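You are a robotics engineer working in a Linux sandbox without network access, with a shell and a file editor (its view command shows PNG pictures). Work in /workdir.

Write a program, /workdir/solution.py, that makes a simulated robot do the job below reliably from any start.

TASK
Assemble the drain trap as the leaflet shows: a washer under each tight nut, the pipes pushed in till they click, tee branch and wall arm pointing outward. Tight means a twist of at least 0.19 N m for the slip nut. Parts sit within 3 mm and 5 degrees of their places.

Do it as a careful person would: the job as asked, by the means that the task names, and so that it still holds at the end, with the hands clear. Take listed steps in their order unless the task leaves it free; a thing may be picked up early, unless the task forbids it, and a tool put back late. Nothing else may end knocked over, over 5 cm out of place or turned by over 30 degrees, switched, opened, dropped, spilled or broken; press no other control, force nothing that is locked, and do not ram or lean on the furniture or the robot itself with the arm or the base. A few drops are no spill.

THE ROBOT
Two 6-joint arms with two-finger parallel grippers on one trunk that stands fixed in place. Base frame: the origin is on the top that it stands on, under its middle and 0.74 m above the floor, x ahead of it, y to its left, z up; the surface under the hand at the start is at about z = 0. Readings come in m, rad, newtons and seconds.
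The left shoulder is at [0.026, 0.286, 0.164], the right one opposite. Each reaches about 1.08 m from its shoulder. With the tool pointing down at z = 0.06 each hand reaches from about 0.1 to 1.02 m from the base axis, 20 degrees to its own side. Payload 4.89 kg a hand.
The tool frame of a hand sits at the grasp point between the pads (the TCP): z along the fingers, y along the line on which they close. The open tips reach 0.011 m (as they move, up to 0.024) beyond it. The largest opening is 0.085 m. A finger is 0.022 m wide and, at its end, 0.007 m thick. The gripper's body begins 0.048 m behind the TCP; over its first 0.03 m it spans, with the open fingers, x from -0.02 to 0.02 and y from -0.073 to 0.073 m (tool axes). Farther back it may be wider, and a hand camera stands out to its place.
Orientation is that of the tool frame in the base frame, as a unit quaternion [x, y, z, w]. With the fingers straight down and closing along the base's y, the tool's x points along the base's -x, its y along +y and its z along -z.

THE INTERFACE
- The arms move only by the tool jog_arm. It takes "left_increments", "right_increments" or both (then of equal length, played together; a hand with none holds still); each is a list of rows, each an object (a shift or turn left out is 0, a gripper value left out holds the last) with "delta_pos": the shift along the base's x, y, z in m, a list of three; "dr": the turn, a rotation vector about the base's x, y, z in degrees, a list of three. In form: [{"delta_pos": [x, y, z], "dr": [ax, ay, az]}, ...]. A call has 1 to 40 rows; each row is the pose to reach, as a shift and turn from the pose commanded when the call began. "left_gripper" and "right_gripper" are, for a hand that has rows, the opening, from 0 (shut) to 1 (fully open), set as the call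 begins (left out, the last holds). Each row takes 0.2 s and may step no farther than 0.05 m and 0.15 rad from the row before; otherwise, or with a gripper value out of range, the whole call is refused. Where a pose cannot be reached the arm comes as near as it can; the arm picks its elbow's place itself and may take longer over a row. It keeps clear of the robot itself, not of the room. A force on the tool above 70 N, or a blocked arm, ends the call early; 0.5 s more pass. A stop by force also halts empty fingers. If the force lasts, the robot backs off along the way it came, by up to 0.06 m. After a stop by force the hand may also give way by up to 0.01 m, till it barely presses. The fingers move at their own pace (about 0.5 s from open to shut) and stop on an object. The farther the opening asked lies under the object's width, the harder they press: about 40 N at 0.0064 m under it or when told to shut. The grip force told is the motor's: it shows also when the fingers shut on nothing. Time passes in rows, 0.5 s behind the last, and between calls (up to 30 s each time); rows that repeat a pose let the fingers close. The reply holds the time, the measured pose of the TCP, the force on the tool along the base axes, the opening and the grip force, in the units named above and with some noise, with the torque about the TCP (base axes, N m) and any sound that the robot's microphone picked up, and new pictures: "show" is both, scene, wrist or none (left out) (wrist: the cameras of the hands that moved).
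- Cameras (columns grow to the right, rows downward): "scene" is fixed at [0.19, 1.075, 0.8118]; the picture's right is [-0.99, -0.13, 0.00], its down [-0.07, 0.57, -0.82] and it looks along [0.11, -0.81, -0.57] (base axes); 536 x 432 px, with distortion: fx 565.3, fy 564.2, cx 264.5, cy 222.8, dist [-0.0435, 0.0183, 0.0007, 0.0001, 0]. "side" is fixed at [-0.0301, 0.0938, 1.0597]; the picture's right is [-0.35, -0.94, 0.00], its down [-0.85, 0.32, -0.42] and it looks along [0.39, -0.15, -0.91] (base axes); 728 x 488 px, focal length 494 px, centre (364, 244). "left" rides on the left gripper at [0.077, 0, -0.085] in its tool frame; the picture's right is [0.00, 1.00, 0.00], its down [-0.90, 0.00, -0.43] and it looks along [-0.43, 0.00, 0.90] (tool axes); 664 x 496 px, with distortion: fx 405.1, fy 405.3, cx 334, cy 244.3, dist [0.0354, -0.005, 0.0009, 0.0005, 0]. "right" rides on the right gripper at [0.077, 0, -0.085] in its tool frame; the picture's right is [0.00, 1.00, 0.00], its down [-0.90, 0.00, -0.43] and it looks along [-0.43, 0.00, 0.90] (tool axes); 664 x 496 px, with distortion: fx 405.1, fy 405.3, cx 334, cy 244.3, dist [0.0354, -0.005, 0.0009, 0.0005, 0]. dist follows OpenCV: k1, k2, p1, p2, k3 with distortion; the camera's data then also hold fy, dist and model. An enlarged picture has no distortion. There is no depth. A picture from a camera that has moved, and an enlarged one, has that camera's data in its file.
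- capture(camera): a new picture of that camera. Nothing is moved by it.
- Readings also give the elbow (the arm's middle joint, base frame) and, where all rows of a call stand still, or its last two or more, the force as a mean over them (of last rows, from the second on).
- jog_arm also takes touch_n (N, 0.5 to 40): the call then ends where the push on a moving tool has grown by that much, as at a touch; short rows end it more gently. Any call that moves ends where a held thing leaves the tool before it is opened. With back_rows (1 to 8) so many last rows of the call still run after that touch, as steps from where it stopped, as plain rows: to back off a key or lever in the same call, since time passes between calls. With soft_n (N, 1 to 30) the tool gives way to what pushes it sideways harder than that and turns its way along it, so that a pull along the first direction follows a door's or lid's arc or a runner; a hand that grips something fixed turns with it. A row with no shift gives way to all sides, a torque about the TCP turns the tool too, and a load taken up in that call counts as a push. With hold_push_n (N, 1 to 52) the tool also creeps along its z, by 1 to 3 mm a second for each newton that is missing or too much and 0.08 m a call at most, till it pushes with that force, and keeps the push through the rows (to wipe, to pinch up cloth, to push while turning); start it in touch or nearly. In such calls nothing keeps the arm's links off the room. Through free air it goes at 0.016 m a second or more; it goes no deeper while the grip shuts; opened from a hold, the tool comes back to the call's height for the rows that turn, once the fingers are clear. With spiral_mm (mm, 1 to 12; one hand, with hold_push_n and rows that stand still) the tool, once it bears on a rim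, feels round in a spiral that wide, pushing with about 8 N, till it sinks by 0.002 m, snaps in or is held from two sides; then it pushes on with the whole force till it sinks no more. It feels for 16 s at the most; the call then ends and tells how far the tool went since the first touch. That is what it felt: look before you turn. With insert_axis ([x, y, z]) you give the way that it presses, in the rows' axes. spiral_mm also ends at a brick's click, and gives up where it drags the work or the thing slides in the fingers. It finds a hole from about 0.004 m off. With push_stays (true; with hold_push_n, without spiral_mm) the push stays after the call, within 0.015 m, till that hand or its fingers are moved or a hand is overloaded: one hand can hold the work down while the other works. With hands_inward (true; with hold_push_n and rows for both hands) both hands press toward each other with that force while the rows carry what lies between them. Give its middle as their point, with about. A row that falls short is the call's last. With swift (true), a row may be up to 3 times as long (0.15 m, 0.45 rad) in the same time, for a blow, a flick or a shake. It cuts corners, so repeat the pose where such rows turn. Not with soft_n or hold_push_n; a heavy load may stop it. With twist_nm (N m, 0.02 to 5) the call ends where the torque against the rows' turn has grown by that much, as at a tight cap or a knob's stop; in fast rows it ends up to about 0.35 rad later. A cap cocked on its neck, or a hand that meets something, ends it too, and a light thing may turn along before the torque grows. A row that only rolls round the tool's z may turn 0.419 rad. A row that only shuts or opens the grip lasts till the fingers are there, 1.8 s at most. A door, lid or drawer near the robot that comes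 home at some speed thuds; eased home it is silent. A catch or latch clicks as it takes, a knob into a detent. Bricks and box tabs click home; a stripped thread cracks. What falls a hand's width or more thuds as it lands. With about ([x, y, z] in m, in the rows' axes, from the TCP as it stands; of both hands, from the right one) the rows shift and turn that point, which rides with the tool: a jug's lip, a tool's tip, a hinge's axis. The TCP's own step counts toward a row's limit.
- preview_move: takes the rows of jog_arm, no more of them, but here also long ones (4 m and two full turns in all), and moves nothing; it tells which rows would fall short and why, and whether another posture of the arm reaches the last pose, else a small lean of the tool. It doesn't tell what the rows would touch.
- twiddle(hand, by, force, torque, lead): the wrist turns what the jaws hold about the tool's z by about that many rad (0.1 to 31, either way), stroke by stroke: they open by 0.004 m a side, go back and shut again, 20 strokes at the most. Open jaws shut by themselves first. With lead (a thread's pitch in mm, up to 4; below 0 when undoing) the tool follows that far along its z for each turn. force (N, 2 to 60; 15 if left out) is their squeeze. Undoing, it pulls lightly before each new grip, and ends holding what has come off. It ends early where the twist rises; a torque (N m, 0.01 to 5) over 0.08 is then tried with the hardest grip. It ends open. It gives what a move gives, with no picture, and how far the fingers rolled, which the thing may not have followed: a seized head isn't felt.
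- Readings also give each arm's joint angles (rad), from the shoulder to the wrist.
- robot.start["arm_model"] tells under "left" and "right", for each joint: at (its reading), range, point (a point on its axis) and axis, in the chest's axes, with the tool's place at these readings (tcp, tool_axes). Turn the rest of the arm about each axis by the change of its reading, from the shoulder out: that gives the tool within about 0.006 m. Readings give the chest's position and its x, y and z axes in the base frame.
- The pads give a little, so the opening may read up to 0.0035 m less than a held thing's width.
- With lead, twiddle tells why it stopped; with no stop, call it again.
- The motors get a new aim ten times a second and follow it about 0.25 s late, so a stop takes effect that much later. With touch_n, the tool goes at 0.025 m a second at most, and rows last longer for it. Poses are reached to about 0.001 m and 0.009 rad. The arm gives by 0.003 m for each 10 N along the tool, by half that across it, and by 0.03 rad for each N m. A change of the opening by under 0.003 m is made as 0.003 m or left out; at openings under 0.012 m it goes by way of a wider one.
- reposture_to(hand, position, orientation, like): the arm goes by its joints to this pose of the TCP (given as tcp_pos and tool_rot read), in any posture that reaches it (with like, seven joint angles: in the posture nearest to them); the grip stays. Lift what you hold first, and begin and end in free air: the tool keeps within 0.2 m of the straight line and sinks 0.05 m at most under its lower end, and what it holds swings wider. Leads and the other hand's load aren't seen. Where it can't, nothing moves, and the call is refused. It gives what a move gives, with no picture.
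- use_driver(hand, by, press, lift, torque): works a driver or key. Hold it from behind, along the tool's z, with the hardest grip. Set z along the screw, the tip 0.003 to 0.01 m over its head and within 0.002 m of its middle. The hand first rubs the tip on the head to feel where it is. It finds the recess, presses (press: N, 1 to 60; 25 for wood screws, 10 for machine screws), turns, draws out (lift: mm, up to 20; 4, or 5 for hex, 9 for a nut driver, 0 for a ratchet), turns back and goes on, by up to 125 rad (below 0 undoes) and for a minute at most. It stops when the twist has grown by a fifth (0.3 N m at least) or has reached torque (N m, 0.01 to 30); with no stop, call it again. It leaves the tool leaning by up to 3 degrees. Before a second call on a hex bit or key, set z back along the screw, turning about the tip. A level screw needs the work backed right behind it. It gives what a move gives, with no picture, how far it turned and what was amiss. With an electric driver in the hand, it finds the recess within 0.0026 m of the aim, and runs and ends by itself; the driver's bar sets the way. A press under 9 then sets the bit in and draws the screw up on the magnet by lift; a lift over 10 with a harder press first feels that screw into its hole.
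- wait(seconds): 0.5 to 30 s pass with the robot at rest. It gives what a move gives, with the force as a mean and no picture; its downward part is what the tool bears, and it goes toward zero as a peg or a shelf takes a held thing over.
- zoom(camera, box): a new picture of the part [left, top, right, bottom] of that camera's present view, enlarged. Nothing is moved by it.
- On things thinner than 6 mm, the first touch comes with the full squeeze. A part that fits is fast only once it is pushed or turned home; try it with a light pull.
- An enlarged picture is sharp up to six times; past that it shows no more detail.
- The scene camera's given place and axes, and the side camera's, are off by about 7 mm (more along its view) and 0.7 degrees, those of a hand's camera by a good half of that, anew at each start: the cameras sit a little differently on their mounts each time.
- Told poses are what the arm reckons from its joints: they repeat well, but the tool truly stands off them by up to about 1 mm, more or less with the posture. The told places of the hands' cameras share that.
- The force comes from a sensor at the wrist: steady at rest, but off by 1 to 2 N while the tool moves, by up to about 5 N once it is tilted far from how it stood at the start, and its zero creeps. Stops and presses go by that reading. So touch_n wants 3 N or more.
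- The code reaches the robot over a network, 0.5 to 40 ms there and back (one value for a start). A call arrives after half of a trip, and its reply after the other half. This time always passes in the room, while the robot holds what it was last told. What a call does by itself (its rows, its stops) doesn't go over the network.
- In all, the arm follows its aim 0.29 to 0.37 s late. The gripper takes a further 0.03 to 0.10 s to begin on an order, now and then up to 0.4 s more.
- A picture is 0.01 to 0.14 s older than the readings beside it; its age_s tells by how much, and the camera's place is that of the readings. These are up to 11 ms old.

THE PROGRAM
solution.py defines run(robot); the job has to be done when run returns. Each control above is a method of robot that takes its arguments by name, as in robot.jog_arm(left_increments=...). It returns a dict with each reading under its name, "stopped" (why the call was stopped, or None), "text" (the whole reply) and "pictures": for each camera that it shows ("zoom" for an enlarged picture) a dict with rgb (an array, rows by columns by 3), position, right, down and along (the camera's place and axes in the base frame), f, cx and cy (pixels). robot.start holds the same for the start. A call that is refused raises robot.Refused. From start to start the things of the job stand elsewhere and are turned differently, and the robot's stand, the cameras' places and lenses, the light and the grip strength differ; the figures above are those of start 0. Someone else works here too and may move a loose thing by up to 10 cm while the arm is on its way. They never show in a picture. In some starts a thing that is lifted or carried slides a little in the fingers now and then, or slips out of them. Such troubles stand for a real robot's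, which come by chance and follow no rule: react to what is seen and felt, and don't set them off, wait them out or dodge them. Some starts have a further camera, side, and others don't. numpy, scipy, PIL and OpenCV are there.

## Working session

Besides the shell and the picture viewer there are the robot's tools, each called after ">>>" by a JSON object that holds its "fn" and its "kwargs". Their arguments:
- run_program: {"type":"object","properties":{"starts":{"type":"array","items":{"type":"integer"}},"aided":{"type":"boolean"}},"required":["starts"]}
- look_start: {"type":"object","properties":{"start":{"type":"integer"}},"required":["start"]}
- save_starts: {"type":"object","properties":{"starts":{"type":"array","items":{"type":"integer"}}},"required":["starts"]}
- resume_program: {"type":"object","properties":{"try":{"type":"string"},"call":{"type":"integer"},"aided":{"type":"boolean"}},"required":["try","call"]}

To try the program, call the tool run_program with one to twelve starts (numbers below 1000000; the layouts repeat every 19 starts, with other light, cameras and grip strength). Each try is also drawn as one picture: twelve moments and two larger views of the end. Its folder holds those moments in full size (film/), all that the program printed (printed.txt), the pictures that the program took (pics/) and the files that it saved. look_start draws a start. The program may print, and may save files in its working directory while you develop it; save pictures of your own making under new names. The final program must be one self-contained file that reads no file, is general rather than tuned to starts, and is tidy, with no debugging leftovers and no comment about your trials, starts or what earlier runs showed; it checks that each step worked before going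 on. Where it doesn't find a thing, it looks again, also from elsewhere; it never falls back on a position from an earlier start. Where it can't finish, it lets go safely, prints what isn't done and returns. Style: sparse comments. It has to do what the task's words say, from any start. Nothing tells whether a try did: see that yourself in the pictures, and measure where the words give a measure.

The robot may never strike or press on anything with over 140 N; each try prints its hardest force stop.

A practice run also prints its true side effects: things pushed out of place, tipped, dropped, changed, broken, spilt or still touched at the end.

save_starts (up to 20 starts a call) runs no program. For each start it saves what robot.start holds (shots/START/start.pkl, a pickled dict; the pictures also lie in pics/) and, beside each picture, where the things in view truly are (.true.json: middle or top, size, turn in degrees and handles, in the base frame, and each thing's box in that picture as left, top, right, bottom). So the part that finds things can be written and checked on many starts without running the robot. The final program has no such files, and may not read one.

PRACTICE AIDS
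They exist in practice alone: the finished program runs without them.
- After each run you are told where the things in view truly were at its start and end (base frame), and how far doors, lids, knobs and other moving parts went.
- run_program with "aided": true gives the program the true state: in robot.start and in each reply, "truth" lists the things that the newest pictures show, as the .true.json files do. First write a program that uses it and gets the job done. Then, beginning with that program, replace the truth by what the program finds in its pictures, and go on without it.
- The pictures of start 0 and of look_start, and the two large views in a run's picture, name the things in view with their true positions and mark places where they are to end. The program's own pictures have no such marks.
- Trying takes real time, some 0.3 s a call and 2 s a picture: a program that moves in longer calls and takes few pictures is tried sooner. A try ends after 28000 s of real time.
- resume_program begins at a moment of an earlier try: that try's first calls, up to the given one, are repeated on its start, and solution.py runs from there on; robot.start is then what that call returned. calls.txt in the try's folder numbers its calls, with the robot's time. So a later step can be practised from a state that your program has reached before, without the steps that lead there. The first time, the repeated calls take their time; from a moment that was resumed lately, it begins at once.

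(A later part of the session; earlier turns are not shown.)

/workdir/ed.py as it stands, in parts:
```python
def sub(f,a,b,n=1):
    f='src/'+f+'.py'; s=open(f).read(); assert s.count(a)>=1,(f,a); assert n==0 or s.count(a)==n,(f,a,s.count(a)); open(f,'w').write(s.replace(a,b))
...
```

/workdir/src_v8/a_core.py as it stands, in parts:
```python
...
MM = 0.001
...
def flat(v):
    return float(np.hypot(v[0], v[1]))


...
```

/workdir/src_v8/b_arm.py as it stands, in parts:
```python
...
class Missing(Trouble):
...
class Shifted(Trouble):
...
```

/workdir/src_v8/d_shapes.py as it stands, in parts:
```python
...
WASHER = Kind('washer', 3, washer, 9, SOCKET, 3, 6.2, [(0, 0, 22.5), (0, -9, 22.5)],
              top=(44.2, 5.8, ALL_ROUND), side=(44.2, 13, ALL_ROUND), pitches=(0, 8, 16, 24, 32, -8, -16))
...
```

```bash
cd /workdir && ls && wc -l src/* && cat src/h_hand.py
```

```text
b_arm_old.py
base.py
before.py
build.sh
c_fit_old.py
cal0.npy
cal1.npy
cal12.npy
cal4.npy
cal9.npy
drop.py
e1.py
e10.py
e11.py
e12.py
e13.py
e14.py
e15.py
e2.py
e3.py
e4.py
e5.py
e6.py
e7.py
e8.py
e9.py
ed.py
fall1.py
fall2.py
fall3.py
fall4.py
fin.py
final.sh
final_v1.py
gen.py
jbase.py
kin.py
last.sh
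lay.py
log.sh
m.png
m1.png
m2.png
m3.png
mk.sh
mont.py
o1.py
picof.py
pics
runs
shots
sim.py
solution.py
src
src_v1
src_v2
src_v3
src_v4
src_v5
src_v6
src_v7
src_v8
start0
surv.py
t1.py
t10.py
t11.py
t12.py
t2.py
t20.py
t21.py
t22.py
t23.py
t24.py
t25.py
t26.py
t27.py
t28.py
t29.py
t3.py
t30.py
t31.py
t32.py
t33.py
t34.py
t35.py
t36.py
t37.py
t38.py
t39.py
t4.py
t5.py
t6.py
t7.py
t8.py
t9.py
tools.py
u1.py
u2.py
u3.py
u4.py
u5.py
x1.py
x10.py
x11.py
x2.py
x3.py
x4.py
x5.py
x6.py
x7.py
x8.py
x9.py
y1.py
y2.py
y3.py
   160 src/a_core.py
   160 src/b_arm.py
   353 src/c_fit.py
   125 src/d_shapes.py
     4 src/dev.py
   182 src/e_find.py
   194 src/f_scene.py
   265 src/g_eyes.py
   394 src/h_hand.py
   326 src/i_job.py
  2163 total


def holding(held, part, near_yaw):
    """The tool pose at which a part that sits in the hand like held stands like part."""
    R = part.R @ held.R.T
    return Pose.of(part.p - R @ held.p, R, near_yaw)


class Grip:
    """How a part sits in the hand. A makeshift grip only serves to lay the part down anew."""

    def __init__(self, held, width, play, sideways, makeshift):
        self.held, self.width, self.play, self.sideways, self.makeshift = held, width, play, sideways, makeshift
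        self.on_top = not (sideways or makeshift)

    def on(self, part, near_yaw=0.0):
        return holding(self.held, part, near_yaw)


def grip_round(kind, offset, pitch=0):
    """The hand is turned round the part's axis by offset and pitched against it (degrees).
    Past 45 degrees it takes the part from the side, past 90 from below."""
    sideways, inverted = 45 < abs(pitch) <= 90, abs(pitch) > 90
    width, bite = np.array((kind.side if sideways else kind.top)[:2]) * MM
    c, s = np.cos(np.radians(pitch)), abs(np.sin(np.radians(pitch)))
    crossing = vec(-7 * MM * np.sign(pitch) * c, 0, tip_reach(width) - 10 * MM * s * s)
    bite += 6.5 * MM * min(s, 0.28)
    depth = bite - (11 - 7 * abs(c) + 10 * s * abs(c)) * s * MM
    pose = Pose.pitched(-(kind.length - depth if inverted else depth) * UP, offset, pitch)
    held = Thing(kind.free, np.zeros(3)).within(pose.moved(-pose.R @ crossing))
    return Grip(held, width, min(bite / 3, 4 * MM), sideways, inverted or sideways and not kind.is_pipe)


def layings(held):
    """The hand's best pitches for laying the held part down, each after its cost: a pipe flat, and a ring either
    so that it settles upright or squarely on its edge."""
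    def cost(pitch):
        part = held.on(Pose.pitched(np.zeros(3), 0, pitch)).righted()
        if part.kind.is_pipe:
            return abs(pitch) / 60 + 300 * (part.middle[2] - part.bottom)
        return abs(pitch) / 60 + (max(part.tilt - 20, 0) / 8 if part.tilt < ON_EDGE else 8 + (part.tilt - 90) ** 2 / 10)

    best = min(range(-60, 61, 2) if held.kind.is_pipe else range(-48, 67, 2), key=cost)
    return [(cost(pitch), pitch) for pitch in best * np.array([1, 0.8, 0.6])[:1 + 2 * (abs(best) > 30)]]


def makeshift_grips(part):
    """Grips across any straight stretch of a pipe that keep the hand clear of the rest of it, with their costs."""
    for x, z, slope, width in part.kind.stretches:
        along, width = part.R @ ry(slope)[:, 2], width * MM
        balls = np.vstack([hand_balls(width + 2 * MM), hand_balls(part.kind.opening)])
        yaws = bearing(along) + np.arange(0, 360, 180 if flat(along) > 0.15 else 30)
        for yaw, pitch, roll in product(yaws, (-36, -18, 0, 18, 36), (0, -16, 16) if flat(along) > 0.7 else [0]):
            pose = Pose(part.world(vec(x, 0, z) * MM), yaw, rz(yaw)[:2, :2] @ (roll, pitch))
            pose = pose.moved(((6 if roll else 10) * MM - tip_reach(width)) * pose.R[:, 2])
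            way = pose.world(balls[:, :3]) + np.arange(0, 0.1, 0.015)[:, None, None] * UP
            if np.all(part.distances(way) > balls[:, 3]):
                held = part.within(pose)
                cost = 16 + 15 * (part.tilt < 15) + abs(roll) / 4 + 60 * flat(pose.p - part.middle)
                yield Grip(held, width, 4 * MM, False, True), cost + layings(held)[0][0]


def grips_for(part):
    """The grips that suit a part as it lies, with their costs."""
    kind, pitches = part.kind, []
    if part.tilt < 70:
        pitches += [(pitch, kind.top, abs(pitch) / (8 if pitch > 0 else 4)) for pitch in kind.pitches]
    if kind.is_pipe and part.tilt < 140:
        pitches += [(pitch, kind.side, cost + 15 * (part.tilt < 30))
                    for pitch, cost in ((55, 8), (65, 7), (75, 9), (90, 13))]
    if not kind.is_pipe and part.tilt > 30:
        pitches += [(pitch, kind.side, 8 + layings(grip_round(kind, 0, pitch).held)[0][0])
                    for pitch in (55, 70, 90, 110, 125, 140, 148, 156, -55, -70, -90, -105, -116, -124, -132)]
    grips = [(grip_round(kind, offset, pitch), cost + extra)
             for pitch, way, cost in pitches for offset, extra in way[2]]
    return grips + list(makeshift_grips(Thing(kind.fallen, part.p, part.R)))


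class Hand:
    """Takes, carries and sets down parts."""

    def __init__(self, eyes):
        self.eyes, self.scene, self.arm = eyes, eyes.scene, eyes.arm
        self.kind, self.grip, self.gripped, self.shoves = WASHER, None, 0.0, 0

    def snags(self, part, pose):
        """The cost of what the close views of a fallen part show where the fingertips would come down."""
        x, y = np.mgrid[-13:14:2, 0:11:2].reshape(2, -1) * MM
        opening = part.kind.opening
        tips = [pose.world(np.column_stack([x, sign * (opening / 2 + y), 0 * x + tip_reach(opening)]))
                for sign in (1, -1)]
        return 30 * sum(roughness(part.pics[0], points, part) for points in tips)

    def ways_to_take(self, part, end=None, detour=20):
        """A grip with which the wrist cannot bring the part to its end costs detour more."""
        scene, kind, fallen = self.scene, part.kind, part.shape is part.kind.fallen
        columns, at_end = scene.columns(part.p), scene.columns(end and end.p)
        for grip, cost in grips_for(part):
            pose = grip.on(part)
            if norm(pose.lean) > 66 or fingertips(pose, grip.width)[:, 2].min() < part.bottom + 2 * MM:
                continue
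            cost += (norm(pose.lean) / 25) ** 2 + 20 * pose.R[2, 1] ** 2 + (self.snags(part, pose) if fallen else 0)
            for pose in pose.spun():
                extra = abs(pose.yaw + 60) / 200 + scene.cost(pose, kind.opening, columns)
                if extra < np.inf and end and kind.keyed and grip.on_top:
                    lasts = grip.on(end).spun() if detour < np.inf else [grip.on(end, pose.yaw)]
                    extra += min([scene.cost(last, kind.width, at_end) for last in lasts] + [detour])
                if extra < np.inf:
                    yield cost + extra, [scene.lifted(pose), pose], part, grip

    def close_on(self, ways, kind):
        """Closes the fingers on the part that is easiest to take, and returns it as listed."""
        scene, arm, self.kind = self.scene, self.arm, kind
        _, (_, pose), listed, grip = scene.reach(ways, kind.opening)
        fallen = listed.shape is kind.fallen

        def sight(part, span, turn, least):
            measure = self.eyes.measure_loose if turn > 3 else self.eyes.measure
            seen = measure(part, span, turn * np.array([fallen, fallen, fallen or kind.keyed]))
            note('take', kind.name, show(arm.pose), 'part', show(seen))  #DEV
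            if seen.share < least * seen.in_view:
                if listed in scene.loose:
                    scene.loose.remove(listed)
                raise Missing(kind, listed)
            part = seen if seen.share > 0.45 else part
            return part, grip.on(part, pose.yaw)

        part, pose = sight(listed, (8, 8, 3), 3 if fallen else 6, 0.35 if fallen else 0.5)
        arm.go(pose.at(arm.aim.p[2]))
        if not arm.move(pose, step=0.005, touch_n=6):
            short = arm.pose.p[2] - pose.p[2]
            note(' short', short * 1e3, arm.force, arm.torque.tolist())  #DEV
            if short > grip.play:
                scene.balked += list(fingertips(pose, kind.opening))
                arm.go(scene.lifted(arm.aim), step=0.01)
                sight(part, (3, 3, 3), 2, 0.45)
                raise Trouble(f'the fingers cannot get round the {kind.name}')
            arm.shift(0.7 * MM * UP)
        elif norm(arm.pose.p - arm.aim.p) > 2.5 * MM:
            scene.balked.append(Posture(arm, arm.aim).wrist)
            raise Trouble(f'the {kind.name} is out of reach')
        part, pose = sight(part, (4, 4, 1), 1 if fallen else 0, 0.25)
        if flat(pose.p - arm.pose.p) > 0.9 * MM:
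            arm.move(pose.at(arm.aim.p[2]), step=0.001, touch_n=6)
        arm.grip(grip.width - 0.012)
        note(' closed', show(arm.pose), arm.width * 1e3, arm.force, arm.reply['left_gripper_force'])  #DEV
        if abs(arm.width - grip.width) > 4 * MM:
            arm.grip(kind.opening)
            scene.balked += list(fingertips(pose, kind.opening))
            raise Trouble(f'the fingers have missed the {kind.name}')
        listed.p, listed.R = part.p, part.R
        scene.held = Thing(kind.free if grip.on_top else kind.fallen, part.p, part.R).within(arm.pose)
        scene.held.p[1] = grip.held.p[1]
        self.grip, self.gripped = grip, arm.width
        return listed

    def draw_up(self, listed):
        """Lifts the part just taken, unless it holds back; a nut that has caught on a thread is turned off it."""
        arm = self.arm
        for step in (0.004, 0.001, 0.001):
            start = arm.aim
            if arm.shift(0.035 * UP, step=step, touch_n=10) or 'force on the tool' not in arm.stopped:
                break
            note(' caught', show(arm.pose))  #DEV
            arm.move(start, step=0.002)
            if listed.kind is NUT and self.grip.on_top:
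                arm.twiddle(-8.0, -3.0)
                arm.grip(self.grip.width - 0.012)
        else:
            self.let_go()
            raise Trouble(f'the {listed.kind.name} is caught')
        self.scene.loose.remove(listed)
        if arm.stopped:
            raise Trouble('the arm was stopped on its way')

    def pick(self, kind, parts, end=None):
        """Takes one of these parts. One that lies astray goes first, unless it is hard to take or has been tried."""
        ways = [way for part in parts for way in self.ways_to_take(part, end)]
        easy = [way for way in ways if way[0] < 30 * (1 + self.shoves)]
        if not (easy or kind.is_pipe):
            ring = parts[-1 - self.shoves % len(parts)]
            self.shoves += 1
            hint = self.dislodge(ring)
            self.scene.loose.remove(ring)
            raise Missing(kind, hint)
        astray = [way for way in easy if way[2].shape is kind.fallen and not way[2].tried]
        for _, _, part, _ in astray:
            part.tried = True
        self.draw_up(self.close_on(astray or ways, kind))
        self.scene.climb()
        if self.grip.makeshift:
            raise Missing(kind, self.lay_down())
        if self.grip.sideways:
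            self.eyes.measure_held(10)

    def has_part(self):
        return bool(self.scene.held) and self.arm.width > self.gripped - 8 * MM

    def vacant(self, kinds):
        """The places on the trays that parts of these kinds have left."""
        return [home for home in self.scene.homes if home.kind in kinds
                and all(part is not home and flat(part.middle - home.p) > 0.055 for part in self.scene.loose)]

    def lay_down(self):
        """Lays the held part down, to be taken anew, and returns it as it should lie."""
        scene, arm, held = self.scene, self.arm, self.scene.held
        columns, options = scene.columns(), []
        places = [(home.p[:2], 0) for home in self.vacant((NUT, WASHER))]
        places += [((x, y), 3) for x in (0.2, 0.28, 0.36) for y in np.arange(-0.2, 0.45, 0.06)]
        for (first, pitch), (place, second), yaw in product(layings(held), places, range(-270, 180, 20)):
            pose = Pose.pitched(np.zeros(3), yaw, pitch)
            part = held.on(pose).righted()
            on_edge = not part.kind.is_pipe and part.tilt >= ON_EDGE
            foot = vec(*place + 0.02 * on_edge * part.axis[:2], TRAY_FLOOR)
            pose = pose.moved(foot - vec(*part.middle[:2], part.bottom))
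            cost = first + second + scene.cost(pose, arm.width, columns, 0.025) + flat(pose.p - arm.aim.p)
            if cost < np.inf:
                way = [scene.lifted(pose), pose, self.drawn_back(pose), scene.lifted(self.drawn_back(pose))]
                if on_edge:
                    way += [Pose(vec(*place + d * part.axis[:2], 0.075), yaw) for d in (0.063, 0)]
                    cost += sum(scene.cost(stroke, 0, columns) for stroke in way[-2:])
                options.append((cost + scene.crowding(pose.moved(0.08 * UP)), way))
        pose = scene.reach(options)[1][1]
        if arm.move(pose.moved(0.02 * UP), step=0.005, touch_n=5):
            arm.move(pose.moved(-0.008 * UP), step=0.002, touch_n=3)
        part = held.on(arm.pose).righted()
        note(' laid', show(arm.pose), show(part), arm.stopped)  #DEV
        arm.shift(0.4 * MM * UP)
        self.let_go()
        if not part.kind.is_pipe and part.tilt >= ON_EDGE:
            with suppress(Trouble):
                return self.topple(part, [-1])
        return part

    def shove(self, ring, strokes, axis):
        """Draws the closed fingers, held about along the axis, through the best of the (cost, start, end) strokes."""
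        scene, arm, options = self.scene, self.arm, []
        columns = scene.columns(ring.p)
        for (cost, *points), yaw, pitch in product(strokes, range(-360, 181, 90), (0, 15, -15, 30, -30, 42, 55)):
            pose = Pose.pitched(np.zeros(3), wrap(bearing(points[1] - points[0])) + yaw, pitch)
            start, end = (pose.moved(point - tip_reach(0) * pose.R[:, 2]) for point in points)
            cost += 12 * norm(np.cross(axis, pose.R[:, 2])) + yaw % 180 / 45 + scene.cost(start, 0, columns, under=True)
            if cost < np.inf:
                over = start.moved(0.022 * UP)
                before, after = (pose.moved(-0.08 * pose.R[:, 2]) for pose in (over, end))
                cost += sum(scene.cost(pose, 0, columns, under=True) for pose in (over, end))
                cost += sum(scene.cost(pose, 0, columns) for pose in (before, after))
                options.append((cost, [scene.lifted(before), before, over, start, end, after], points))
        _, (_, before, over, start, end, after), points = scene.reach(options, 0.0)
        arm.go(before, step=0.02)
        arm.move(over, start, step=0.004, touch_n=4)
        if arm.pose.p[2] > start.p[2] + 0.008:
            scene.balked.append(Posture(arm, start).wrist)
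            note(' blocked', show(start), show(arm.pose))  #DEV
            arm.go(arm.aim.at(max(arm.aim.p[2], over.p[2])), before, step=0.01)
            raise Trouble(f'the fingers cannot get at the {ring.kind.name}')
        arm.shift(MM * UP)
        arm.move(end.at(arm.aim.p[2]), step=0.004, touch_n=5)
        note(' shoved', show(start), show(arm.pose), arm.stopped)  #DEV
        arm.move(arm.aim.moved(0.01 * UP), arm.aim.moved(after.p - end.p), step=0.01)
        scene.climb()
        return points

    def topple(self, ring, signs=(-1, 1)):
        """Tips over a ring that stands on its edge, best toward its lower end, and returns it as it should lie."""
        top, way = vec(*ring.middle[:2], ring.bottom + 0.8 * ring.kind.width), unit(ring.axis * [1, 1, 0])
        run_up = 0.033 + ring.kind.length / 2
        strokes = [(5 * (sign > 0), top - sign * run_up * way, top + sign * 0.022 * way) for sign in signs]
        start, end = self.shove(ring, strokes, UP)
        return Thing(ring.shape, vec(*(ring.middle + 0.03 * unit(end - start))[:2], ring.bottom + ring.kind.length))

    def dislodge(self, ring):
        """Moves a ring that lies where the fingers cannot get round it, and returns it as it should lie."""
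        if ON_EDGE < ring.tilt < 180 - ON_EDGE:
            return self.topple(ring)
        hole, columns = ring.middle - 0.2 * ring.kind.length * UP, self.scene.columns(ring.p)
        strokes = []
        for way in (0.065 * heading(yaw) for yaw in range(0, 360, 20)):
            poses = [Pose(ring.p + way + 0.01 * UP, yaw) for yaw in range(-150, 1, 30)]
            cramped = sum(self.scene.cost(pose, FULL_OPEN, columns, 0.03) > 3 for pose in poses)
            strokes.append((3 * cramped, hole, hole + way))
        start, end = self.shove(ring, strokes, ring.axis)
        return Thing(ring.shape, ring.p + 0.85 * (end - start), ring.R)

    def bring(self, end, yaws, aside):
        """Brings the held part upright over its end, or that far aside of it, at the best of the (yaw, cost) pairs."""
        scene, width, options = self.scene, self.arm.width, []
        columns, at_end = scene.columns(), scene.columns(end)
        for yaw, extra in yaws or [(yaw, 0) for yaw in range(0, 360, 20)]:
            for pose in holding(scene.held, Thing(None, end, rz(yaw)), 0).spun():
                cost = extra + scene.cost(pose, width, at_end) + abs(pose.yaw + 60) / 100
                if cost == np.inf:
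                    continue
                first = scene.lifted(pose.moved(aside * heading(pose.yaw)))
                way = [first, pose.at(max(first.p[2], scene.lifted(pose).p[2])), pose]
                cost += scene.cost(first, width, columns)
                with scene.supposing(scene.held.on(pose)):
                    way += [self.drawn_back(pose), scene.lifted(self.drawn_back(pose))]
                    cost += max(scene.cost(after, self.kind.opening, at_end) for after in way[-2:])
                options.append((cost, way, yaw))
        return scene.reach(options)[2]

    def lower(self, end, yaw, travel, ground):
        """Lowers the held part by travel to its end, feeling for the opening if it lands on a rim, but not so far that
        the fingertips would come below ground. Returns how much of that way is left."""
        scene, arm = self.scene, self.arm

        def above(height):
            return holding(scene.held, Thing(None, end + height * UP, rz(yaw)), arm.aim.yaw)

        def gap():
            if not self.has_part():
                raise Missing(scene.held.kind)
            note('  gap', (arm.pose.p - above(0).p) * 1e3, arm.force, bool(arm.stopped))  #DEV
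            return arm.pose.p[2] - above(0).p[2]

        arm.go(above(0).at(max(arm.aim.p[2], above(travel + 0.014).p[2])), above(travel + 0.014))
        self.eyes.measure_held(3)
        corners = above(0).world([(x, 0, tip_reach(arm.width)) for x in (-0.011, 0.011)])
        short = max(ground - corners[:, 2].min(), -0.005)
        if short > travel / 2:
            arm.move(above(short + 0.5 * MM), step=0.002, touch_n=3)
            return max(gap() - short - MM, 0)
        arm.go(above(travel + 0.003))
        for touch in (3, 5):
            touched = not arm.move(above(travel - 0.006), step=0.001, touch_n=touch)
            on_rim = touched and gap() > travel - min(0.004, travel / 2)
            if not on_rim:
                break
        if on_rim:
            arm.jog([arm.aim] * 3, hold_push_n=8, spiral_mm=3 + self.grip.sideways, insert_axis=[0, 0, -1])
            arm.move(above(0).moved(arm.pose.p - above(0).p), turn=0.02)
            note('  spiral', arm.reply['text'][-160:].replace('\n', ' | '))  #DEV
        elif not arm.stopped or gap() > 0.004:
            touched = not arm.move(above(short if self.kind.is_pipe else -0.004), step=0.002, touch_n=5)
            if not touched and (short < -0.004 or not self.kind.is_pipe):
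                gap()
                raise Shifted()
        return gap()

    def set_in(self, seat, yaws=None):
        """Sets the held part into its seat and keeps hold of it; returns where it is to end, and its yaw."""
        scene, kind = self.scene, self.scene.held.kind
        mouth = Thing(kind.mouth, scene.trap.world(seat.p))
        yaw = self.bring(mouth.p + kind.rest * UP, yaws, 0 if self.grip.sideways else 0.058)
        if not self.grip.sideways:
            held = [scene.held.on(self.arm.pose)]
            seen = self.eyes.measure(mouth, (8, 8, 1), others=held)
            note(' seat', show(self.arm.pose), show(seen), 'change', (seen.p - mouth.p) * 1e3)  #DEV
            if seen.share < 0.45:
                if kind is NUT and locate(seen.pics, Thing(SOCKET, mouth.p), held, (8, 8, 1)).share > 0.7:
                    scene.fitted.remove(scene.part_at(seat, WASHER))
                    raise Missing(WASHER)
                raise Shifted()
            mouth = seen
        axis = scene.held.axis
        if not self.eyes.measure_held(10) or axis @ scene.held.axis < np.cos(np.radians(12)):
            raise Trouble(f'the {kind.name} is askew in the fingers')
        end = mouth.p + kind.rest * UP
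        gap = self.lower(end, yaw, kind.travel, mouth.p[2] + {WASHER: 0, NUT: -0.02}.get(kind, NUT_TIGHT + MM))
        if gap > kind.travel - min(0.008, kind.travel / 2):
            raise Trouble(f'the {kind.name} does not go in')
        return end, yaw

    def drawn_back(self, pose):
        return pose.moved(-(0.05 if pose.sideways else self.kind.top[1] * MM + 0.02) * pose.R[:, 2])

    def let_go(self):
        scene, arm = self.scene, self.arm
        arm.resume()
        arm.grip(max(self.kind.opening, arm.width))
        scene.held = None
        if not arm.move(self.drawn_back(arm.aim), step=0.01):
            scene.climb()

    def put_down(self, home=None):
        """Sets the held part down at this place on a tray, else at the nearest free one of its kind."""
        scene, kind = self.scene, self.scene.held.kind
        if not self.grip.on_top:
            self.eyes.search(kind, self.lay_down())
            return
        home = home or min(self.vacant([kind]), key=lambda home: flat(home.p - self.arm.aim.p), default=None)
        if not home:
            raise Trouble(f'there is no room for the {kind.name}')
        end = vec(*home.p[:2], TRAY_FLOOR + kind.length)
        yaw = self.bring(end, [(home.yaw, 0)] * int(kind.keyed), 0.0)
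        self.eyes.measure_held(10)
        if not kind.is_pipe:
            lowest = holding(scene.held, Thing(None, end - 0.005 * UP, rz(yaw)), self.arm.aim.yaw)
            self.arm.move(lowest, step=0.004, touch_n=3)
        elif self.lower(end, yaw, 0.027, HOLDER_TOP + MM) > 0.012:
            raise Trouble(f'the {kind.name} cannot be set down')
        scene.loose.append(Thing(kind.shape, end, rz(yaw)))
        self.let_go()
```

```bash
cd /workdir && cat src/i_job.py
```

```text
class Seat:
    """One of the three sockets, in the trap's frame, and the way that a branch in it is to point."""

    def __init__(self, x, z, outward):
        self.p, self.outward = vec(x, 0, z) * MM, outward


class Job:
    def __init__(self, robot):
        self.arm, self.spare = Arm(robot, 'left'), Arm(robot, 'right')
        self.scene = Scene(self.arm)
        self.eyes = Eyes(self.scene)
        self.hand = Hand(self.eyes)
        self.bound_for, self.vain_searches = None, 0

    def make_room(self):
        """One hand does the work; the other waits high up, out of its way."""
        for arm in (self.arm, self.spare):
            arm.go(arm.aim.at(max(arm.aim.p[2], 0.315)), Pose([0.46, arm.side * 0.3, 0.32]))
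        self.spare.go(Pose([0.46, -0.15, 0.32]), Pose([0.29, 0.02, 0.32]), Pose([0.25, -0.02, 0.55]),
                      Pose([0.25, -0.05, 0.78], 0, (30, -30)))

    def look_round(self):
        self.scene.trap = self.eyes.find_board()
        self.eyes.calibrate()
        self.eyes.orient_trap()
        note('trap', show(self.scene.trap))  #DEV
        self.eyes.list_parts()

    def end_of(self, kind, seat):
        trap = self.scene.trap
        return Thing(kind.shape, trap.world(seat.p + kind.rest * UP), rz(trap.yaw + seat.outward))

    def fetch(self, kind, seat):
        """Picks up a part of this kind, unless one is in the hand; one that lies on the trap goes first."""
        scene = self.scene
        self.bound_for = self.end_of(kind, seat)
        if scene.held and scene.held.kind is not kind:
            self.hand.put_down()
        if not scene.held:
            parts = [part for part in scene.loose if part.kind is kind]
            if not parts or len(scene.listed(kind)) < kind.count and self.vain_searches < 2:
                raise Missing(kind)
            in_the_way = [part for part in parts if norm(part.p - self.bound_for.p) < 0.045]
            self.hand.pick(kind, in_the_way or parts, self.bound_for)

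    def place(self, seat, yaws=None):
        """Sets the held part into its seat and lists it there; the fingers stay closed on it."""
        scene = self.scene
        end, yaw = self.hand.set_in(seat, yaws)
        scene.fitted.append(Thing(scene.held.kind.seated, end, rz(yaw)).within(scene.trap))
        scene.held = None

    def inspect(self, listed):
        """Lists a fitted part as it is seen now, and returns it."""
        scene, kind, expected = self.scene, listed.kind, listed.on(self.scene.trap)
        for turn in (0, 50, -100):
            if turn or self.arm.aim.sideways or flat(self.arm.aim.p - expected.p) > 0.06:
                yaws = self.arm.aim.yaw + turn + np.array([0, -30, 30, -70, 70, -120, 120])
                scene.look(expected.middle, 0.2, 15, yaws)
            part = self.eyes.measure_loose(expected, (4, 4, 7 if kind.is_pipe else 4), (3, 3, 3 * kind.keyed))
            note(' placed', show(part), 'off', (part.p - expected.p) * 1e3)  #DEV
            if part.share > 0.4:
                listed.p, listed.R = scene.trap.local(part.p), scene.trap.R.T @ part.R
                return part
        if listed.fast:
            raise Shifted()
        scene.fitted.remove(listed)
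        raise Missing(kind, expected)

    def unlist(self, listed):
        self.scene.fitted.remove(listed)
        self.scene.loose.append(Thing(listed.kind.shape, self.scene.trap.world(listed.p)))

    def put_on(self, kind, seat, slack):
        scene = self.scene
        if not scene.part_at(seat, kind):
            self.fetch(kind, seat)
            self.place(seat)
            self.hand.let_go()
        listed = scene.part_at(seat, kind)
        end = scene.trap.world(listed.p)
        part = self.inspect(listed)
        if flat(part.p - end) > 2 * MM or part.p[2] - end[2] > slack or part.tilt > 3.5:
            self.unlist(listed)
            raise Trouble(f'the {kind.name} does not sit right')

    def fit_washer(self, seat):
        self.put_on(WASHER, seat, 1.7 * MM)

    def come_onto(self, part, pose_at, opening):
        """Goes over a fitted part and down to pose_at(part, yaw), or to the first touch."""
        scene, arm, columns = self.scene, self.arm, self.scene.columns(part.p)
        poses = [pose_at(part, yaw) for yaw in range(-130, 0, 20)]
        yaw = scene.reach([(abs(pose.yaw + 70) / 20 + scene.cost(pose, opening, columns), [scene.lifted(pose), pose])
                           for pose in poses], opening)[1][1].yaw
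        part = self.eyes.measure(part, (6, 6, 4), (0, 0, 3 * part.kind.keyed))
        note(' onto', show(arm.pose), show(part))  #DEV
        if part.share < 0.4:
            raise Shifted()
        arm.go(pose_at(part, yaw).at(arm.aim.p[2]))
        arm.move(pose_at(part, yaw), step=0.003, touch_n=5)
        return part

    def come_round(self, nut):
        return self.come_onto(nut, lambda nut, yaw: grip_round(NUT, yaw).on(Thing(None, nut.p), yaw), NUT.opening)

    def is_tight(self):
        """Tries the nut between the open fingers with a small turn in the hardest grip."""
        arm = self.arm
        zero = arm.torque[2]
        arm.grip(NUT.width - 0.012)
        for _ in range(6):
            arm.jog([Pose(arm.aim.p, arm.aim.yaw - 1.5, arm.aim.lean)] * 3)
            note('  twist %.2f' % (arm.torque[2] - zero), arm.force, arm.width)  #DEV
            if arm.torque[2] - zero > 0.28:
                return True
        return False

    def fit_nut(self, seat):
        scene, arm = self.scene, self.arm
        if not scene.part_at(seat, WASHER):
            self.fit_washer(seat)
        if not (scene.part_at(seat, NUT) and scene.part_at(seat, NUT).fast):
            self.put_on(NUT, seat, 2.5 * MM)
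        listed = scene.part_at(seat, NUT)
        nut = self.come_round(listed.on(scene.trap))
        if arm.stopped:
            raise Shifted()
        listed.fast = True
        tight = any(arm.twiddle(8.0, 3.0) and self.is_tight() for _ in range(4))
        self.hand.let_go()
        listed.p = vec(*scene.trap.local(nut.p)[:2], seat.p[2] + NUT_TIGHT)
        nut = self.inspect(listed)
        rise = listed.p[2] - seat.p[2] - NUT_TIGHT
        if tight and rise < 2.2 * MM:
            return
        if rise > 3.5 * MM:
            self.come_round(nut)
            arm.twiddle(-8.0, -3.0)
            self.unlist(listed)
            self.hand.let_go()
        raise Trouble('the slip nut does not tighten')

    def push(self):
        """Pushes down, a little harder each time, until a click, or until the fingers slide."""
        arm = self.arm
        clicks, zero, loaded_at = arm.clicks, min(arm.force[2], 0), None
        for _ in range(30):
            arm.shift(-1.5 * MM * UP, step=0.001)
            note('  push', arm.pose.p * 1e3, arm.force)  #DEV
            if loaded_at is None and arm.force[2] - zero > 8:
                loaded_at = arm.pose.p[2]
            sliding = loaded_at is not None and loaded_at - arm.pose.p[2] > 0.007
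            if arm.clicks > clicks or arm.stopped or arm.force[2] - zero > 38 or sliding:
                break
        arm.move(arm.pose, step=0.004)
        return arm.clicks > clicks

    def press(self, part):
        """Presses a pipe home with the fingertips on its top."""
        kind = part.kind
        opening, along, top = (0.0, 0.006, 0.014) if kind is WALL_ARM else (kind.width - 0.014, 0.0, 0.0)

        def pose_at(part, yaw):
            return Pose(part.world([along, 0, top]) + (tip_reach(opening) - 0.002) * UP, yaw)

        self.come_onto(part, pose_at, opening)
        clicked = self.push()
        self.arm.go(self.arm.aim.moved(0.03 * UP), step=0.01)
        self.arm.grip(kind.opening)
        return clicked

    def take_aligned(self, listed, goal):
        """Takes a pipe that stands in its socket from the top, and turns it the way that it is to point.
        After more than a slight turn, the fingers let go for another look."""
        scene, arm, hand, kind = self.scene, self.arm, self.hand, listed.kind
        for _ in range(4):
            part = self.inspect(listed)
            ways = hand.ways_to_take(Thing(kind.seated, part.p, rz(part.yaw)), goal, np.inf)
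            part = hand.close_on([way for way in ways if way[3].on_top], kind)
            held, scene.held = scene.held, None
            if kind.keyed:
                arm.move(holding(held, Thing(None, part.p, goal.R), arm.aim.yaw), turn=0.04, twist_nm=0.5)
                listed.R = scene.trap.R.T @ held.on(arm.pose).R
                note(' turned', show(part), 'goal %.1f' % goal.yaw)  #DEV
            if not kind.keyed or abs(wrap(part.yaw - goal.yaw)) < 2.5:
                return
            hand.let_go()
        raise Trouble(f'the {kind.name} does not turn outward')

    def fit_pipe(self, kind, seat):
        """A pipe with a branch may have turned in the fingers, so it is let go and looked at before the push."""
        scene, hand, ready = self.scene, self.hand, False
        if kind.keyed and not scene.held:
            self.eyes.recheck_trap()
        goal = self.end_of(kind, seat)
        if not scene.part_at(seat, kind):
            self.fetch(kind, seat)
            offs = [(off, 2 * abs(off)) for off in (0, 8, -8)]
            offs += [(off, 17 + abs(off) / 8) for off in range(-120, 121, 15)]
            yaws = [(goal.yaw + off, cost / (1 + 4 * hand.grip.sideways)) for off, cost in offs]
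            self.place(seat, yaws if kind.keyed else None)
            ready = not (hand.grip.sideways or kind.keyed)
            if not ready:
                hand.let_go()
        listed = scene.part_at(seat, kind)
        if not listed.fast:
            if not ready:
                self.take_aligned(listed, goal)
            listed.fast = self.push()
            hand.let_go()
        part = self.inspect(listed)
        if not listed.fast and kind.keyed and abs(wrap(part.yaw - goal.yaw)) > 3.5:
            raise Trouble(f'the {kind.name} has turned in its socket')
        if not listed.fast or part.p[2] - goal.p[2] > 2.5 * MM:
            listed.fast |= self.press(part)
            part = self.inspect(listed)
        if part.p[2] - goal.p[2] > (2.5 if listed.fast else 0.8) * MM:
            raise Trouble(f'the {kind.name} does not click home')
        if kind.keyed and abs(wrap(part.yaw - goal.yaw)) > 5:
            print(f'Not done: the {kind.name} is fast in its socket but does not point straight outward.')

    def clear_overhang(self, seat):
        """Moves any part that the wall arm would hide from the hand to a place that another part has left."""
        scene, hand = self.scene, self.hand

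        def cost_now(part):
            return min([way[0] for way in hand.ways_to_take(part)], default=np.inf)

        def cost_then(part):
            with scene.supposing(self.end_of(WALL_ARM, seat)):
                return cost_now(part)

        def first_hidden():
            parts = [part for part in scene.loose if part.kind is not WALL_ARM and cost_then(part) > 8]
            return next((part for part in parts if cost_then(part) > cost_now(part) + 1), None)

        self.bound_for = None
        while part := scene.held or first_hidden():
            kind = part.kind
            note('hidden', kind.name)  #DEV
            homes = hand.vacant([TEE, TAILPIECE] if kind.is_pipe else [WASHER, NUT])
            costs = [cost_then(Thing(kind.shape, vec(*home.p[:2], TRAY_FLOOR + kind.length))) for home in homes]
            if not scene.held:
                if min(costs, default=np.inf) > 8:
                    return
                hand.pick(kind, [part])
            hand.put_down(homes[int(np.argmin(costs))] if homes else None)

    def get_clear(self):
        """Lifts the hand over everything, with its fingers open unless they hold a part."""
        scene, arm = self.scene, self.arm
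        arm.resume()
        if not self.hand.has_part() and (scene.held or scene.lifted(arm.aim).p[2] > arm.aim.p[2] + MM):
            self.hand.let_go()
        scene.climb()

    def recover(self, trouble, again):
        """Gets the hand clear and finds out how things stand now."""
        scene = self.scene
        if scene.held and not self.hand.has_part():
            trouble = Missing(scene.held.kind)
        self.get_clear()
        if scene.held and (again or isinstance(trouble, Missing)):
            self.hand.put_down()
        if isinstance(trouble, Missing):
            self.arm.grip(FULL_OPEN)
            bound_for = self.bound_for if self.bound_for and self.bound_for.kind is trouble.kind else None
            self.vain_searches += not self.eyes.search(trouble.kind, trouble.hint or bound_for)
        if isinstance(trouble, Shifted):
            self.eyes.recheck_trap()

    def attempt(self, step, *arguments):
        troubles, self.vain_searches = [], 0
        while len(troubles) < 12:
            try:
                if troubles:
                    self.recover(troubles[-1], [str(trouble) for trouble in troubles[-2:-1]] == [str(troubles[-1])])
                return step(*arguments)
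            except Trouble as trouble:
                note('TROUBLE t%.0f' % self.arm.reply['clock'], trouble)  #DEV
                troubles.append(trouble)
        raise troubles[-1]

    def withdraw(self):
        """Sets down what is still in the hand, and lifts the hand clear."""
        scene, arm = self.scene, self.arm
        arm.resume()
        if self.hand.has_part():
            try:
                self.hand.put_down()
            except Trouble:
                arm.move(arm.aim.at(0.02), step=0.004, touch_n=4)
                self.hand.let_go()
        self.get_clear()
        scene.reach([(abs(yaw - arm.aim.yaw), [Pose([0.3, 0.2, 0.31], yaw)]) for yaw in range(-180, 91, 30)])


def run(robot):
    job = Job(robot)
    a, b, top = Seat(-46, 0, 180), Seat(46, 0, 0), Seat(-46, 86, 0)
    steps = [('parking the other arm', job.make_room), ('finding the trap', job.look_round),
             ('washer on A', job.fit_washer, a), ('nut on A', job.fit_nut, a),
             ('washer on B', job.fit_washer, b), ('nut on B', job.fit_nut, b),
             ('tee', job.fit_pipe, TEE, a),
             ('room for the wall arm', job.clear_overhang, b), ('wall arm', job.fit_pipe, WALL_ARM, b),
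             ('washer on the tee', job.fit_washer, top), ('nut on the tee', job.fit_nut, top),
             ('tailpiece', job.fit_pipe, TAILPIECE, top)]
    t0 = time.time()  #DEV
    try:
        while steps:
            note('== %s t%.0f real %.0f' % (steps[0][0], job.arm.reply['clock'], time.time() - t0))  #DEV
            job.attempt(*steps[0][1:])
            steps.pop(0)
    except Exception as trouble:
        print(f'Stopped: {trouble}. Not done: ' + ', '.join(step[0] for step in steps) + '.')
        import traceback; note(traceback.format_exc())  #DEV
    try:
        job.withdraw()
    except Exception as trouble:
        print(f'The hand is not back at its resting place: {trouble}.')
        import traceback; note(traceback.format_exc())  #DEV
    note('END', len(steps), 't%.0f real %.0f' % (job.arm.reply['clock'], time.time() - t0))  #DEV
```

```bash
cd /workdir && cp -r src src_v9 && python3 - <<'E'
from ed import *
sub('h_hand',"""                    raise Missing(WASHER)
                raise Shifted()
            mouth = seen""","""                    raise Missing(WASHER)
                if seen.share < 0.35 or flat(seen.p - mouth.p) > 3 * MM:
                    raise Shifted()
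            mouth = seen""")
E
cat final.sh; cat src/a_core.py src/b_arm.py
```

```text
cat src/a_core.py src/b_arm.py src/c_fit.py src/d_shapes.py src/e_find.py src/f_scene.py src/g_eyes.py src/h_hand.py src/i_job.py | grep -v '#DEV$' > ${1:-solution.py}
"""Assembles the drain trap with the left hand, guided by that hand's camera and its sense of force."""
from contextlib import contextmanager, suppress
from itertools import product

import cv2
import numpy as np
from numpy.lib.stride_tricks import sliding_window_view
from numpy.linalg import norm
from scipy.ndimage import gaussian_filter
from scipy.optimize import least_squares
from scipy.spatial.transform import Rotation as Rot

MM = 0.001
UP = np.array([0.0, 0.0, 1.0])
DOWN = np.diag([-1.0, 1.0, -1.0])
CAM_AT = np.array([0.077, 0.0, -0.085])
CAM_TILT = np.radians(25.4)
CAM_AXES = np.array([[0, 1, 0], [-np.cos(CAM_TILT), 0, -np.sin(CAM_TILT)], [-np.sin(CAM_TILT), 0, np.cos(CAM_TILT)]]).T
FULL_OPEN = 0.085
BENCH_X, BENCH_Y = (0.05, 0.52), (-0.62, 0.58)
MAST = [(0.0, 0.0, 0.04, 1.2, 0.0), (0.04, 0.0, 0.04, 0.11, 0.0)]
OTHER_BASE = np.array([0.06, -0.42, 0.147])
SHELF_X, SHELF_Z = 0.38, 0.635
MAX_ROLL = 169.0
ON_EDGE = 56.0


def rot(v):
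    return cv2.Rodrigues(np.asarray(v, float))[0]


def ry(deg):
    return rot([0, np.radians(deg), 0])


def rz(deg):
    return rot([0, 0, np.radians(deg)])


def heading(deg):
    return rz(deg)[:, 0]


def bearing(v):
    return float(np.degrees(np.arctan2(v[1], v[0])))


def wrap(deg):
    return (deg + 180.0) % 360.0 - 180.0


def unit(v):
    return v / norm(v)


def vec(x, y, z):
    return np.array([x, y, z], float)


def flat(v):
    return float(np.hypot(v[0], v[1]))


def tip_reach(width):
    """How far the fingertips stand beyond the TCP at this opening."""
    return float(np.interp(width / MM, [20, 38, 44, 52, 70, 85], [24.3, 23.2, 22.2, 20.8, 16.5, 11.0])) * MM


class Pose:
    """A tool pose: pointing down, turned by yaw (degrees, unwrapped), then leant about the base's x and y (degrees)."""

    def __init__(self, p, yaw=0.0, lean=(0.0, 0.0)):
        self.p = np.array(p, float)
        self.yaw = float(yaw)
        self.lean = np.array(lean, float)
        self.R = rot(np.radians([*self.lean, 0.0])) @ rz(self.yaw) @ DOWN
        self.sideways = np.hypot(*self.lean) > 42

    @staticmethod
    def of(p, R, near_yaw):
        axis = np.cross(-UP, R[:, 2])
        size = norm(axis)
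        lean = axis * (np.arctan2(size, -R[2, 2]) / size if size > 1e-9 else 1.0)
        yaw = bearing((rot(-lean) @ R @ DOWN)[:, 0])
        return Pose(p, near_yaw + wrap(yaw - near_yaw), np.degrees(lean[:2]))

    @staticmethod
    def pitched(p, yaw, pitch):
        """A positive pitch brings the hand's camera up on top."""
        return Pose(p, yaw, pitch * rz(yaw)[:2, 1])

    def spun(self):
        """This pose at each yaw that the wrist may have for it."""
        return [Pose(self.p, yaw, self.lean) for yaw in wrap(self.yaw) + np.array([-360, 0, 360]) if -290 < yaw < 200]

    def moved(self, d):
        return Pose(self.p + d, self.yaw, self.lean)

    def at(self, z):
        return Pose([self.p[0], self.p[1], z], self.yaw, self.lean)

    def toward(self, other, t):
        return Pose(self.p + t * (other.p - self.p), self.yaw + t * (other.yaw - self.yaw),
                    self.lean + t * (other.lean - self.lean))

    def turn_to(self, other):
        return np.radians(abs(other.yaw - self.yaw) + norm(other.lean - self.lean))

    def world(self, local):
        return self.p + np.asarray(local) @ self.R.T

    def local(self, world):
        return (np.asarray(world) - self.p) @ self.R


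def looking_at(target, yaw, dist, pitch=25.0):
    """The tool pose that has the target in the middle of the hand's picture; at pitch 25 the view is straight down."""
    pose = Pose.pitched(target, yaw, pitch)
    return pose.moved(-pose.R @ (CAM_AT + dist * CAM_AXES[:, 2]))


class Picture:
    def __init__(self, data, mount, fingers):
        self.fingers = fingers
        self.rgb = np.asarray(data['rgb'])
        self.h, self.w = self.rgb.shape[:2]
        self.f = np.array([data['f'], data.get('fy', data['f'])], float)
        self.c = np.array([data['cx'], data['cy']], float)
        self.dist = np.array(data['dist'], float) if 'dist' in data else None
        self.told_p = np.array(data['position'], float)
        u, _, vt = np.linalg.svd(np.array([data['right'], data['down'], data['along']], float).T)
        self.told_R = u @ vt
        self.correct(mount)
        self.channels = None

    def correct(self, mount):
        self.p = self.told_p + self.told_R @ mount[:3]
        self.R = self.told_R @ rot(mount[3:])

    def project(self, points):
        d = (np.asarray(points) - self.p) @ self.R
        n = d[..., :2] / np.maximum(d[..., 2:], 1e-3)
        if self.dist is not None:
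            k1, k2, p1, p2, k3 = self.dist
            x, y = np.clip(n[..., 0], -1.6, 1.6), np.clip(n[..., 1], -1.6, 1.6)
            r2 = x * x + y * y
            k = 1 + r2 * (k1 + r2 * (k2 + r2 * k3))
            n = np.stack([x * k + 2 * p1 * x * y + p2 * (r2 + 2 * x * x),
                          y * k + p1 * (r2 + 2 * y * y) + 2 * p2 * x * y], -1)
        return n * self.f + self.c

    def scale(self, point):
        return self.f[0] / max((np.asarray(point) - self.p) @ self.R[:, 2], 1e-3)

    def inside(self, uv, margin=2):
        return ((uv[..., 0] >= margin) & (uv[..., 0] < self.w - margin)
                & (uv[..., 1] >= margin) & (uv[..., 1] < self.h - margin))

    def shows(self, points, margin=2):
        return self.inside(self.project(points), margin) & ~self.fingers.hides(self.p, points)


class Trouble(Exception):
    """A step did not work out; it may be tried again."""


class Missing(Trouble):
    def __init__(self, kind, hint=None):
        super().__init__(f'the {kind.name} is not to be found')
        self.kind, self.hint = kind, hint


class Shifted(Trouble):
    def __init__(self):
        super().__init__('the trap is not where it was')


class Posture:
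    """How an arm stands at a tool pose: the places of its joints, the wrist's roll (degrees) and the stretch."""

    def __init__(self, arm, pose):
        z, shoulder = pose.R[:, 2], arm.shoulder
        self.wrist = wrist = pose.p - 0.242 * z
        azimuth = bearing(wrist - shoulder) + arm.side * np.degrees(np.arcsin(min(0.134 / flat(wrist - shoulder), 1)))
        across = heading(azimuth + 90)
        link = unit(np.cross(z, across))
        self.roll = pose.yaw - azimuth
        self.roll += wrap(np.degrees(np.arctan2(-link @ pose.R[:, 1], -link @ pose.R[:, 0])) - self.roll)
        self.offset = arm.side * 0.134 * across
        self.end = wrist - 0.1 * link + self.offset
        self.stretch = norm(self.end - shoulder)
        along = (self.end - shoulder) / self.stretch
        c = np.clip((0.425 ** 2 + self.stretch ** 2 - 0.392 ** 2) / (2 * 0.425 * self.stretch), -1, 1)
        self.elbow = shoulder + 0.425 * (c * along + np.sqrt(1 - c * c) * np.cross(along, across))
        self.shoulder = shoulder

    def forearm(self):
        return np.vstack([np.linspace(self.end, self.elbow, 8), (self.end + self.wrist) / 2])

    def upper_arm(self):
        return np.vstack([np.linspace(self.shoulder * [1, 1, 0], self.shoulder, 5),
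                          self.shoulder - np.outer([0.4, 0.8, 1.2], self.offset),
                          np.linspace(self.shoulder, self.elbow, 9) - self.offset])


class Arm:
    def __init__(self, robot, name):
        self.robot, self.name = robot, name
        self.side = 1.0 if name == 'left' else -1.0
        self.mount, self.clicks = np.zeros(6), 0
        self.lens = robot.start['pictures'][name]
        self.shoulder = np.add(robot.start['arm_model'][name]['point'][0], robot.start['chest position'])
        self.read(robot.start)
        self.resume()

    def read(self, reply):
        n = self.name
        joints = reply[n + '_joint angles']
        self.pose = Pose.of(reply[n + '_tcp_pos'], Rot.from_quat(reply[n + '_tool_rot']).as_matrix(),
                            self.side * np.degrees(joints[6] - joints[0]))
        self.force = np.array(reply.get(n + '_mean force', reply[n + '_wrist_force']))
        self.torque = np.array(reply[n + '_torque'])
        self.width = reply[n + '_grip_width']
        self.stopped = reply.get('stopped')
        self.clicks += 'snap' in str(reply.get('heard'))
        self.reply = reply  #DEV
        if reply.get('heard') or self.stopped and 'as was asked' not in self.stopped and 'twist at' not in self.stopped: note('  ! t%.0f' % reply['clock'], reply.get('heard'), '|', (self.stopped or '')[:130], show(self.pose))  #DEV

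    def resume(self):
        """Rows count from the commanded pose, which after a stop is known only by the readings."""
        self.aim, self.readings = self.pose, 1

    def rows(self, poses):
        rows, last = [], np.zeros(3)
        for pose in poses:
            turn = Rot.from_matrix(pose.R @ self.aim.R.T).as_rotvec(degrees=True)
            if norm(turn - last) > 180:
                turn -= 360 * unit(turn)
            rows.append({'delta_pos': (pose.p - self.aim.p).tolist(), 'dr': turn.tolist()})
            last = turn
        return {self.name + '_increments': rows}

    def call(self, control, **arguments):
        try:
            return getattr(self.robot, control)(**arguments)
        except self.robot.Refused as refusal:
            raise Trouble(f'the robot refused a call: {refusal}')

    def jog(self, poses, opening=None, **options):
        if opening is not None:
            options[self.name + '_gripper'] = float(np.clip(opening / FULL_OPEN, 0, 1))
        self.read(self.call('jog_arm', **self.rows(poses), **options))
        self.aim = poses[-1]
        if norm(self.pose.p - self.aim.p) > 0.025 or self.pose.turn_to(self.aim) > 0.15:
            self.stopped = self.stopped or 'out of reach'
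        if self.stopped or 'hold_push_n' in options:
            self.resume()

    def twiddle(self, by, lead):
        self.read(self.call('twiddle', hand=self.name, by=by, force=15, torque=0.3, lead=lead))
        self.resume()
        note(' twiddle', show(self.pose), self.reply.get('fingers rolled'), self.reply.get('strokes'))  #DEV
        return 'twist' in str(self.stopped)

    def steps(self, way, step, turn):
        poses, last = [], self.aim
        for pose in way:
            n = int(np.ceil(max(norm(pose.p - last.p) / step, last.turn_to(pose) / turn, 1e-3)))
            poses += [last.toward(pose, (i + 1) / n) for i in range(n)]
            last = pose
        return poses

    def move(self, *way, step=0.03, turn=0.13, opening=None, **options):
        poses = self.steps(way, step, turn) + [way[-1]] * 2
        n = 40 if self.aim.turn_to(way[-1]) < 2.6 else 20
        for i in range(0, len(poses), n):
            self.jog(poses[i:i + n], opening, **options)
            if self.stopped:
                return False
        return True

    def go(self, *way, **options):
        """Moves through free air to the end of the way."""
        for _ in range(3):
            if not self.move(*way, **options):
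                raise Trouble('the arm was stopped on its way')
            off = norm(self.pose.p - self.aim.p)
            if off < 1.5 * MM and self.pose.turn_to(self.aim) < 0.02:
                self.readings = min(self.readings + 1, 5)
                self.aim = self.aim.toward(self.pose, 1 / self.readings)
                return
            self.resume()
            way = way[-1:]
        if off > 3 * MM:
            raise Trouble('the arm fell short of its goal')

    def shift(self, d, **options):
        return self.move(self.aim.moved(d), **options)

    def grip(self, opening):
        self.jog([self.aim] * 5, opening)

    def can(self, *way):
        text = self.call('preview_move', **self.rows(self.steps(way, 1.0, 1.5)))['text']
        self.why = text  #DEV
        return 'fall short' not in text

    def shot(self, data):
        return Picture(data, self.mount, Fingers(self.pose, self.width))

    def picture(self):
        return self.shot(self.call('capture', camera=self.name)['pictures'][self.name])

    def zoom(self, centre, radius):
        R = self.pose.R @ CAM_AXES
        view = self.shot(dict(self.lens, position=self.pose.world(CAM_AT), right=R[:, 0], down=R[:, 1], along=R[:, 2]))
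        half = np.clip(radius * view.scale(centre), view.h / 12, view.h / 2) * np.array([view.w / view.h, 1.0])
        uv = np.clip(view.project(centre), half, [view.w, view.h] - half)
        box = [int(round(v)) for v in (*(uv - half), *(uv + half))]
        return self.shot(self.call('zoom', camera=self.name, box=box)['pictures']['zoom'])
```

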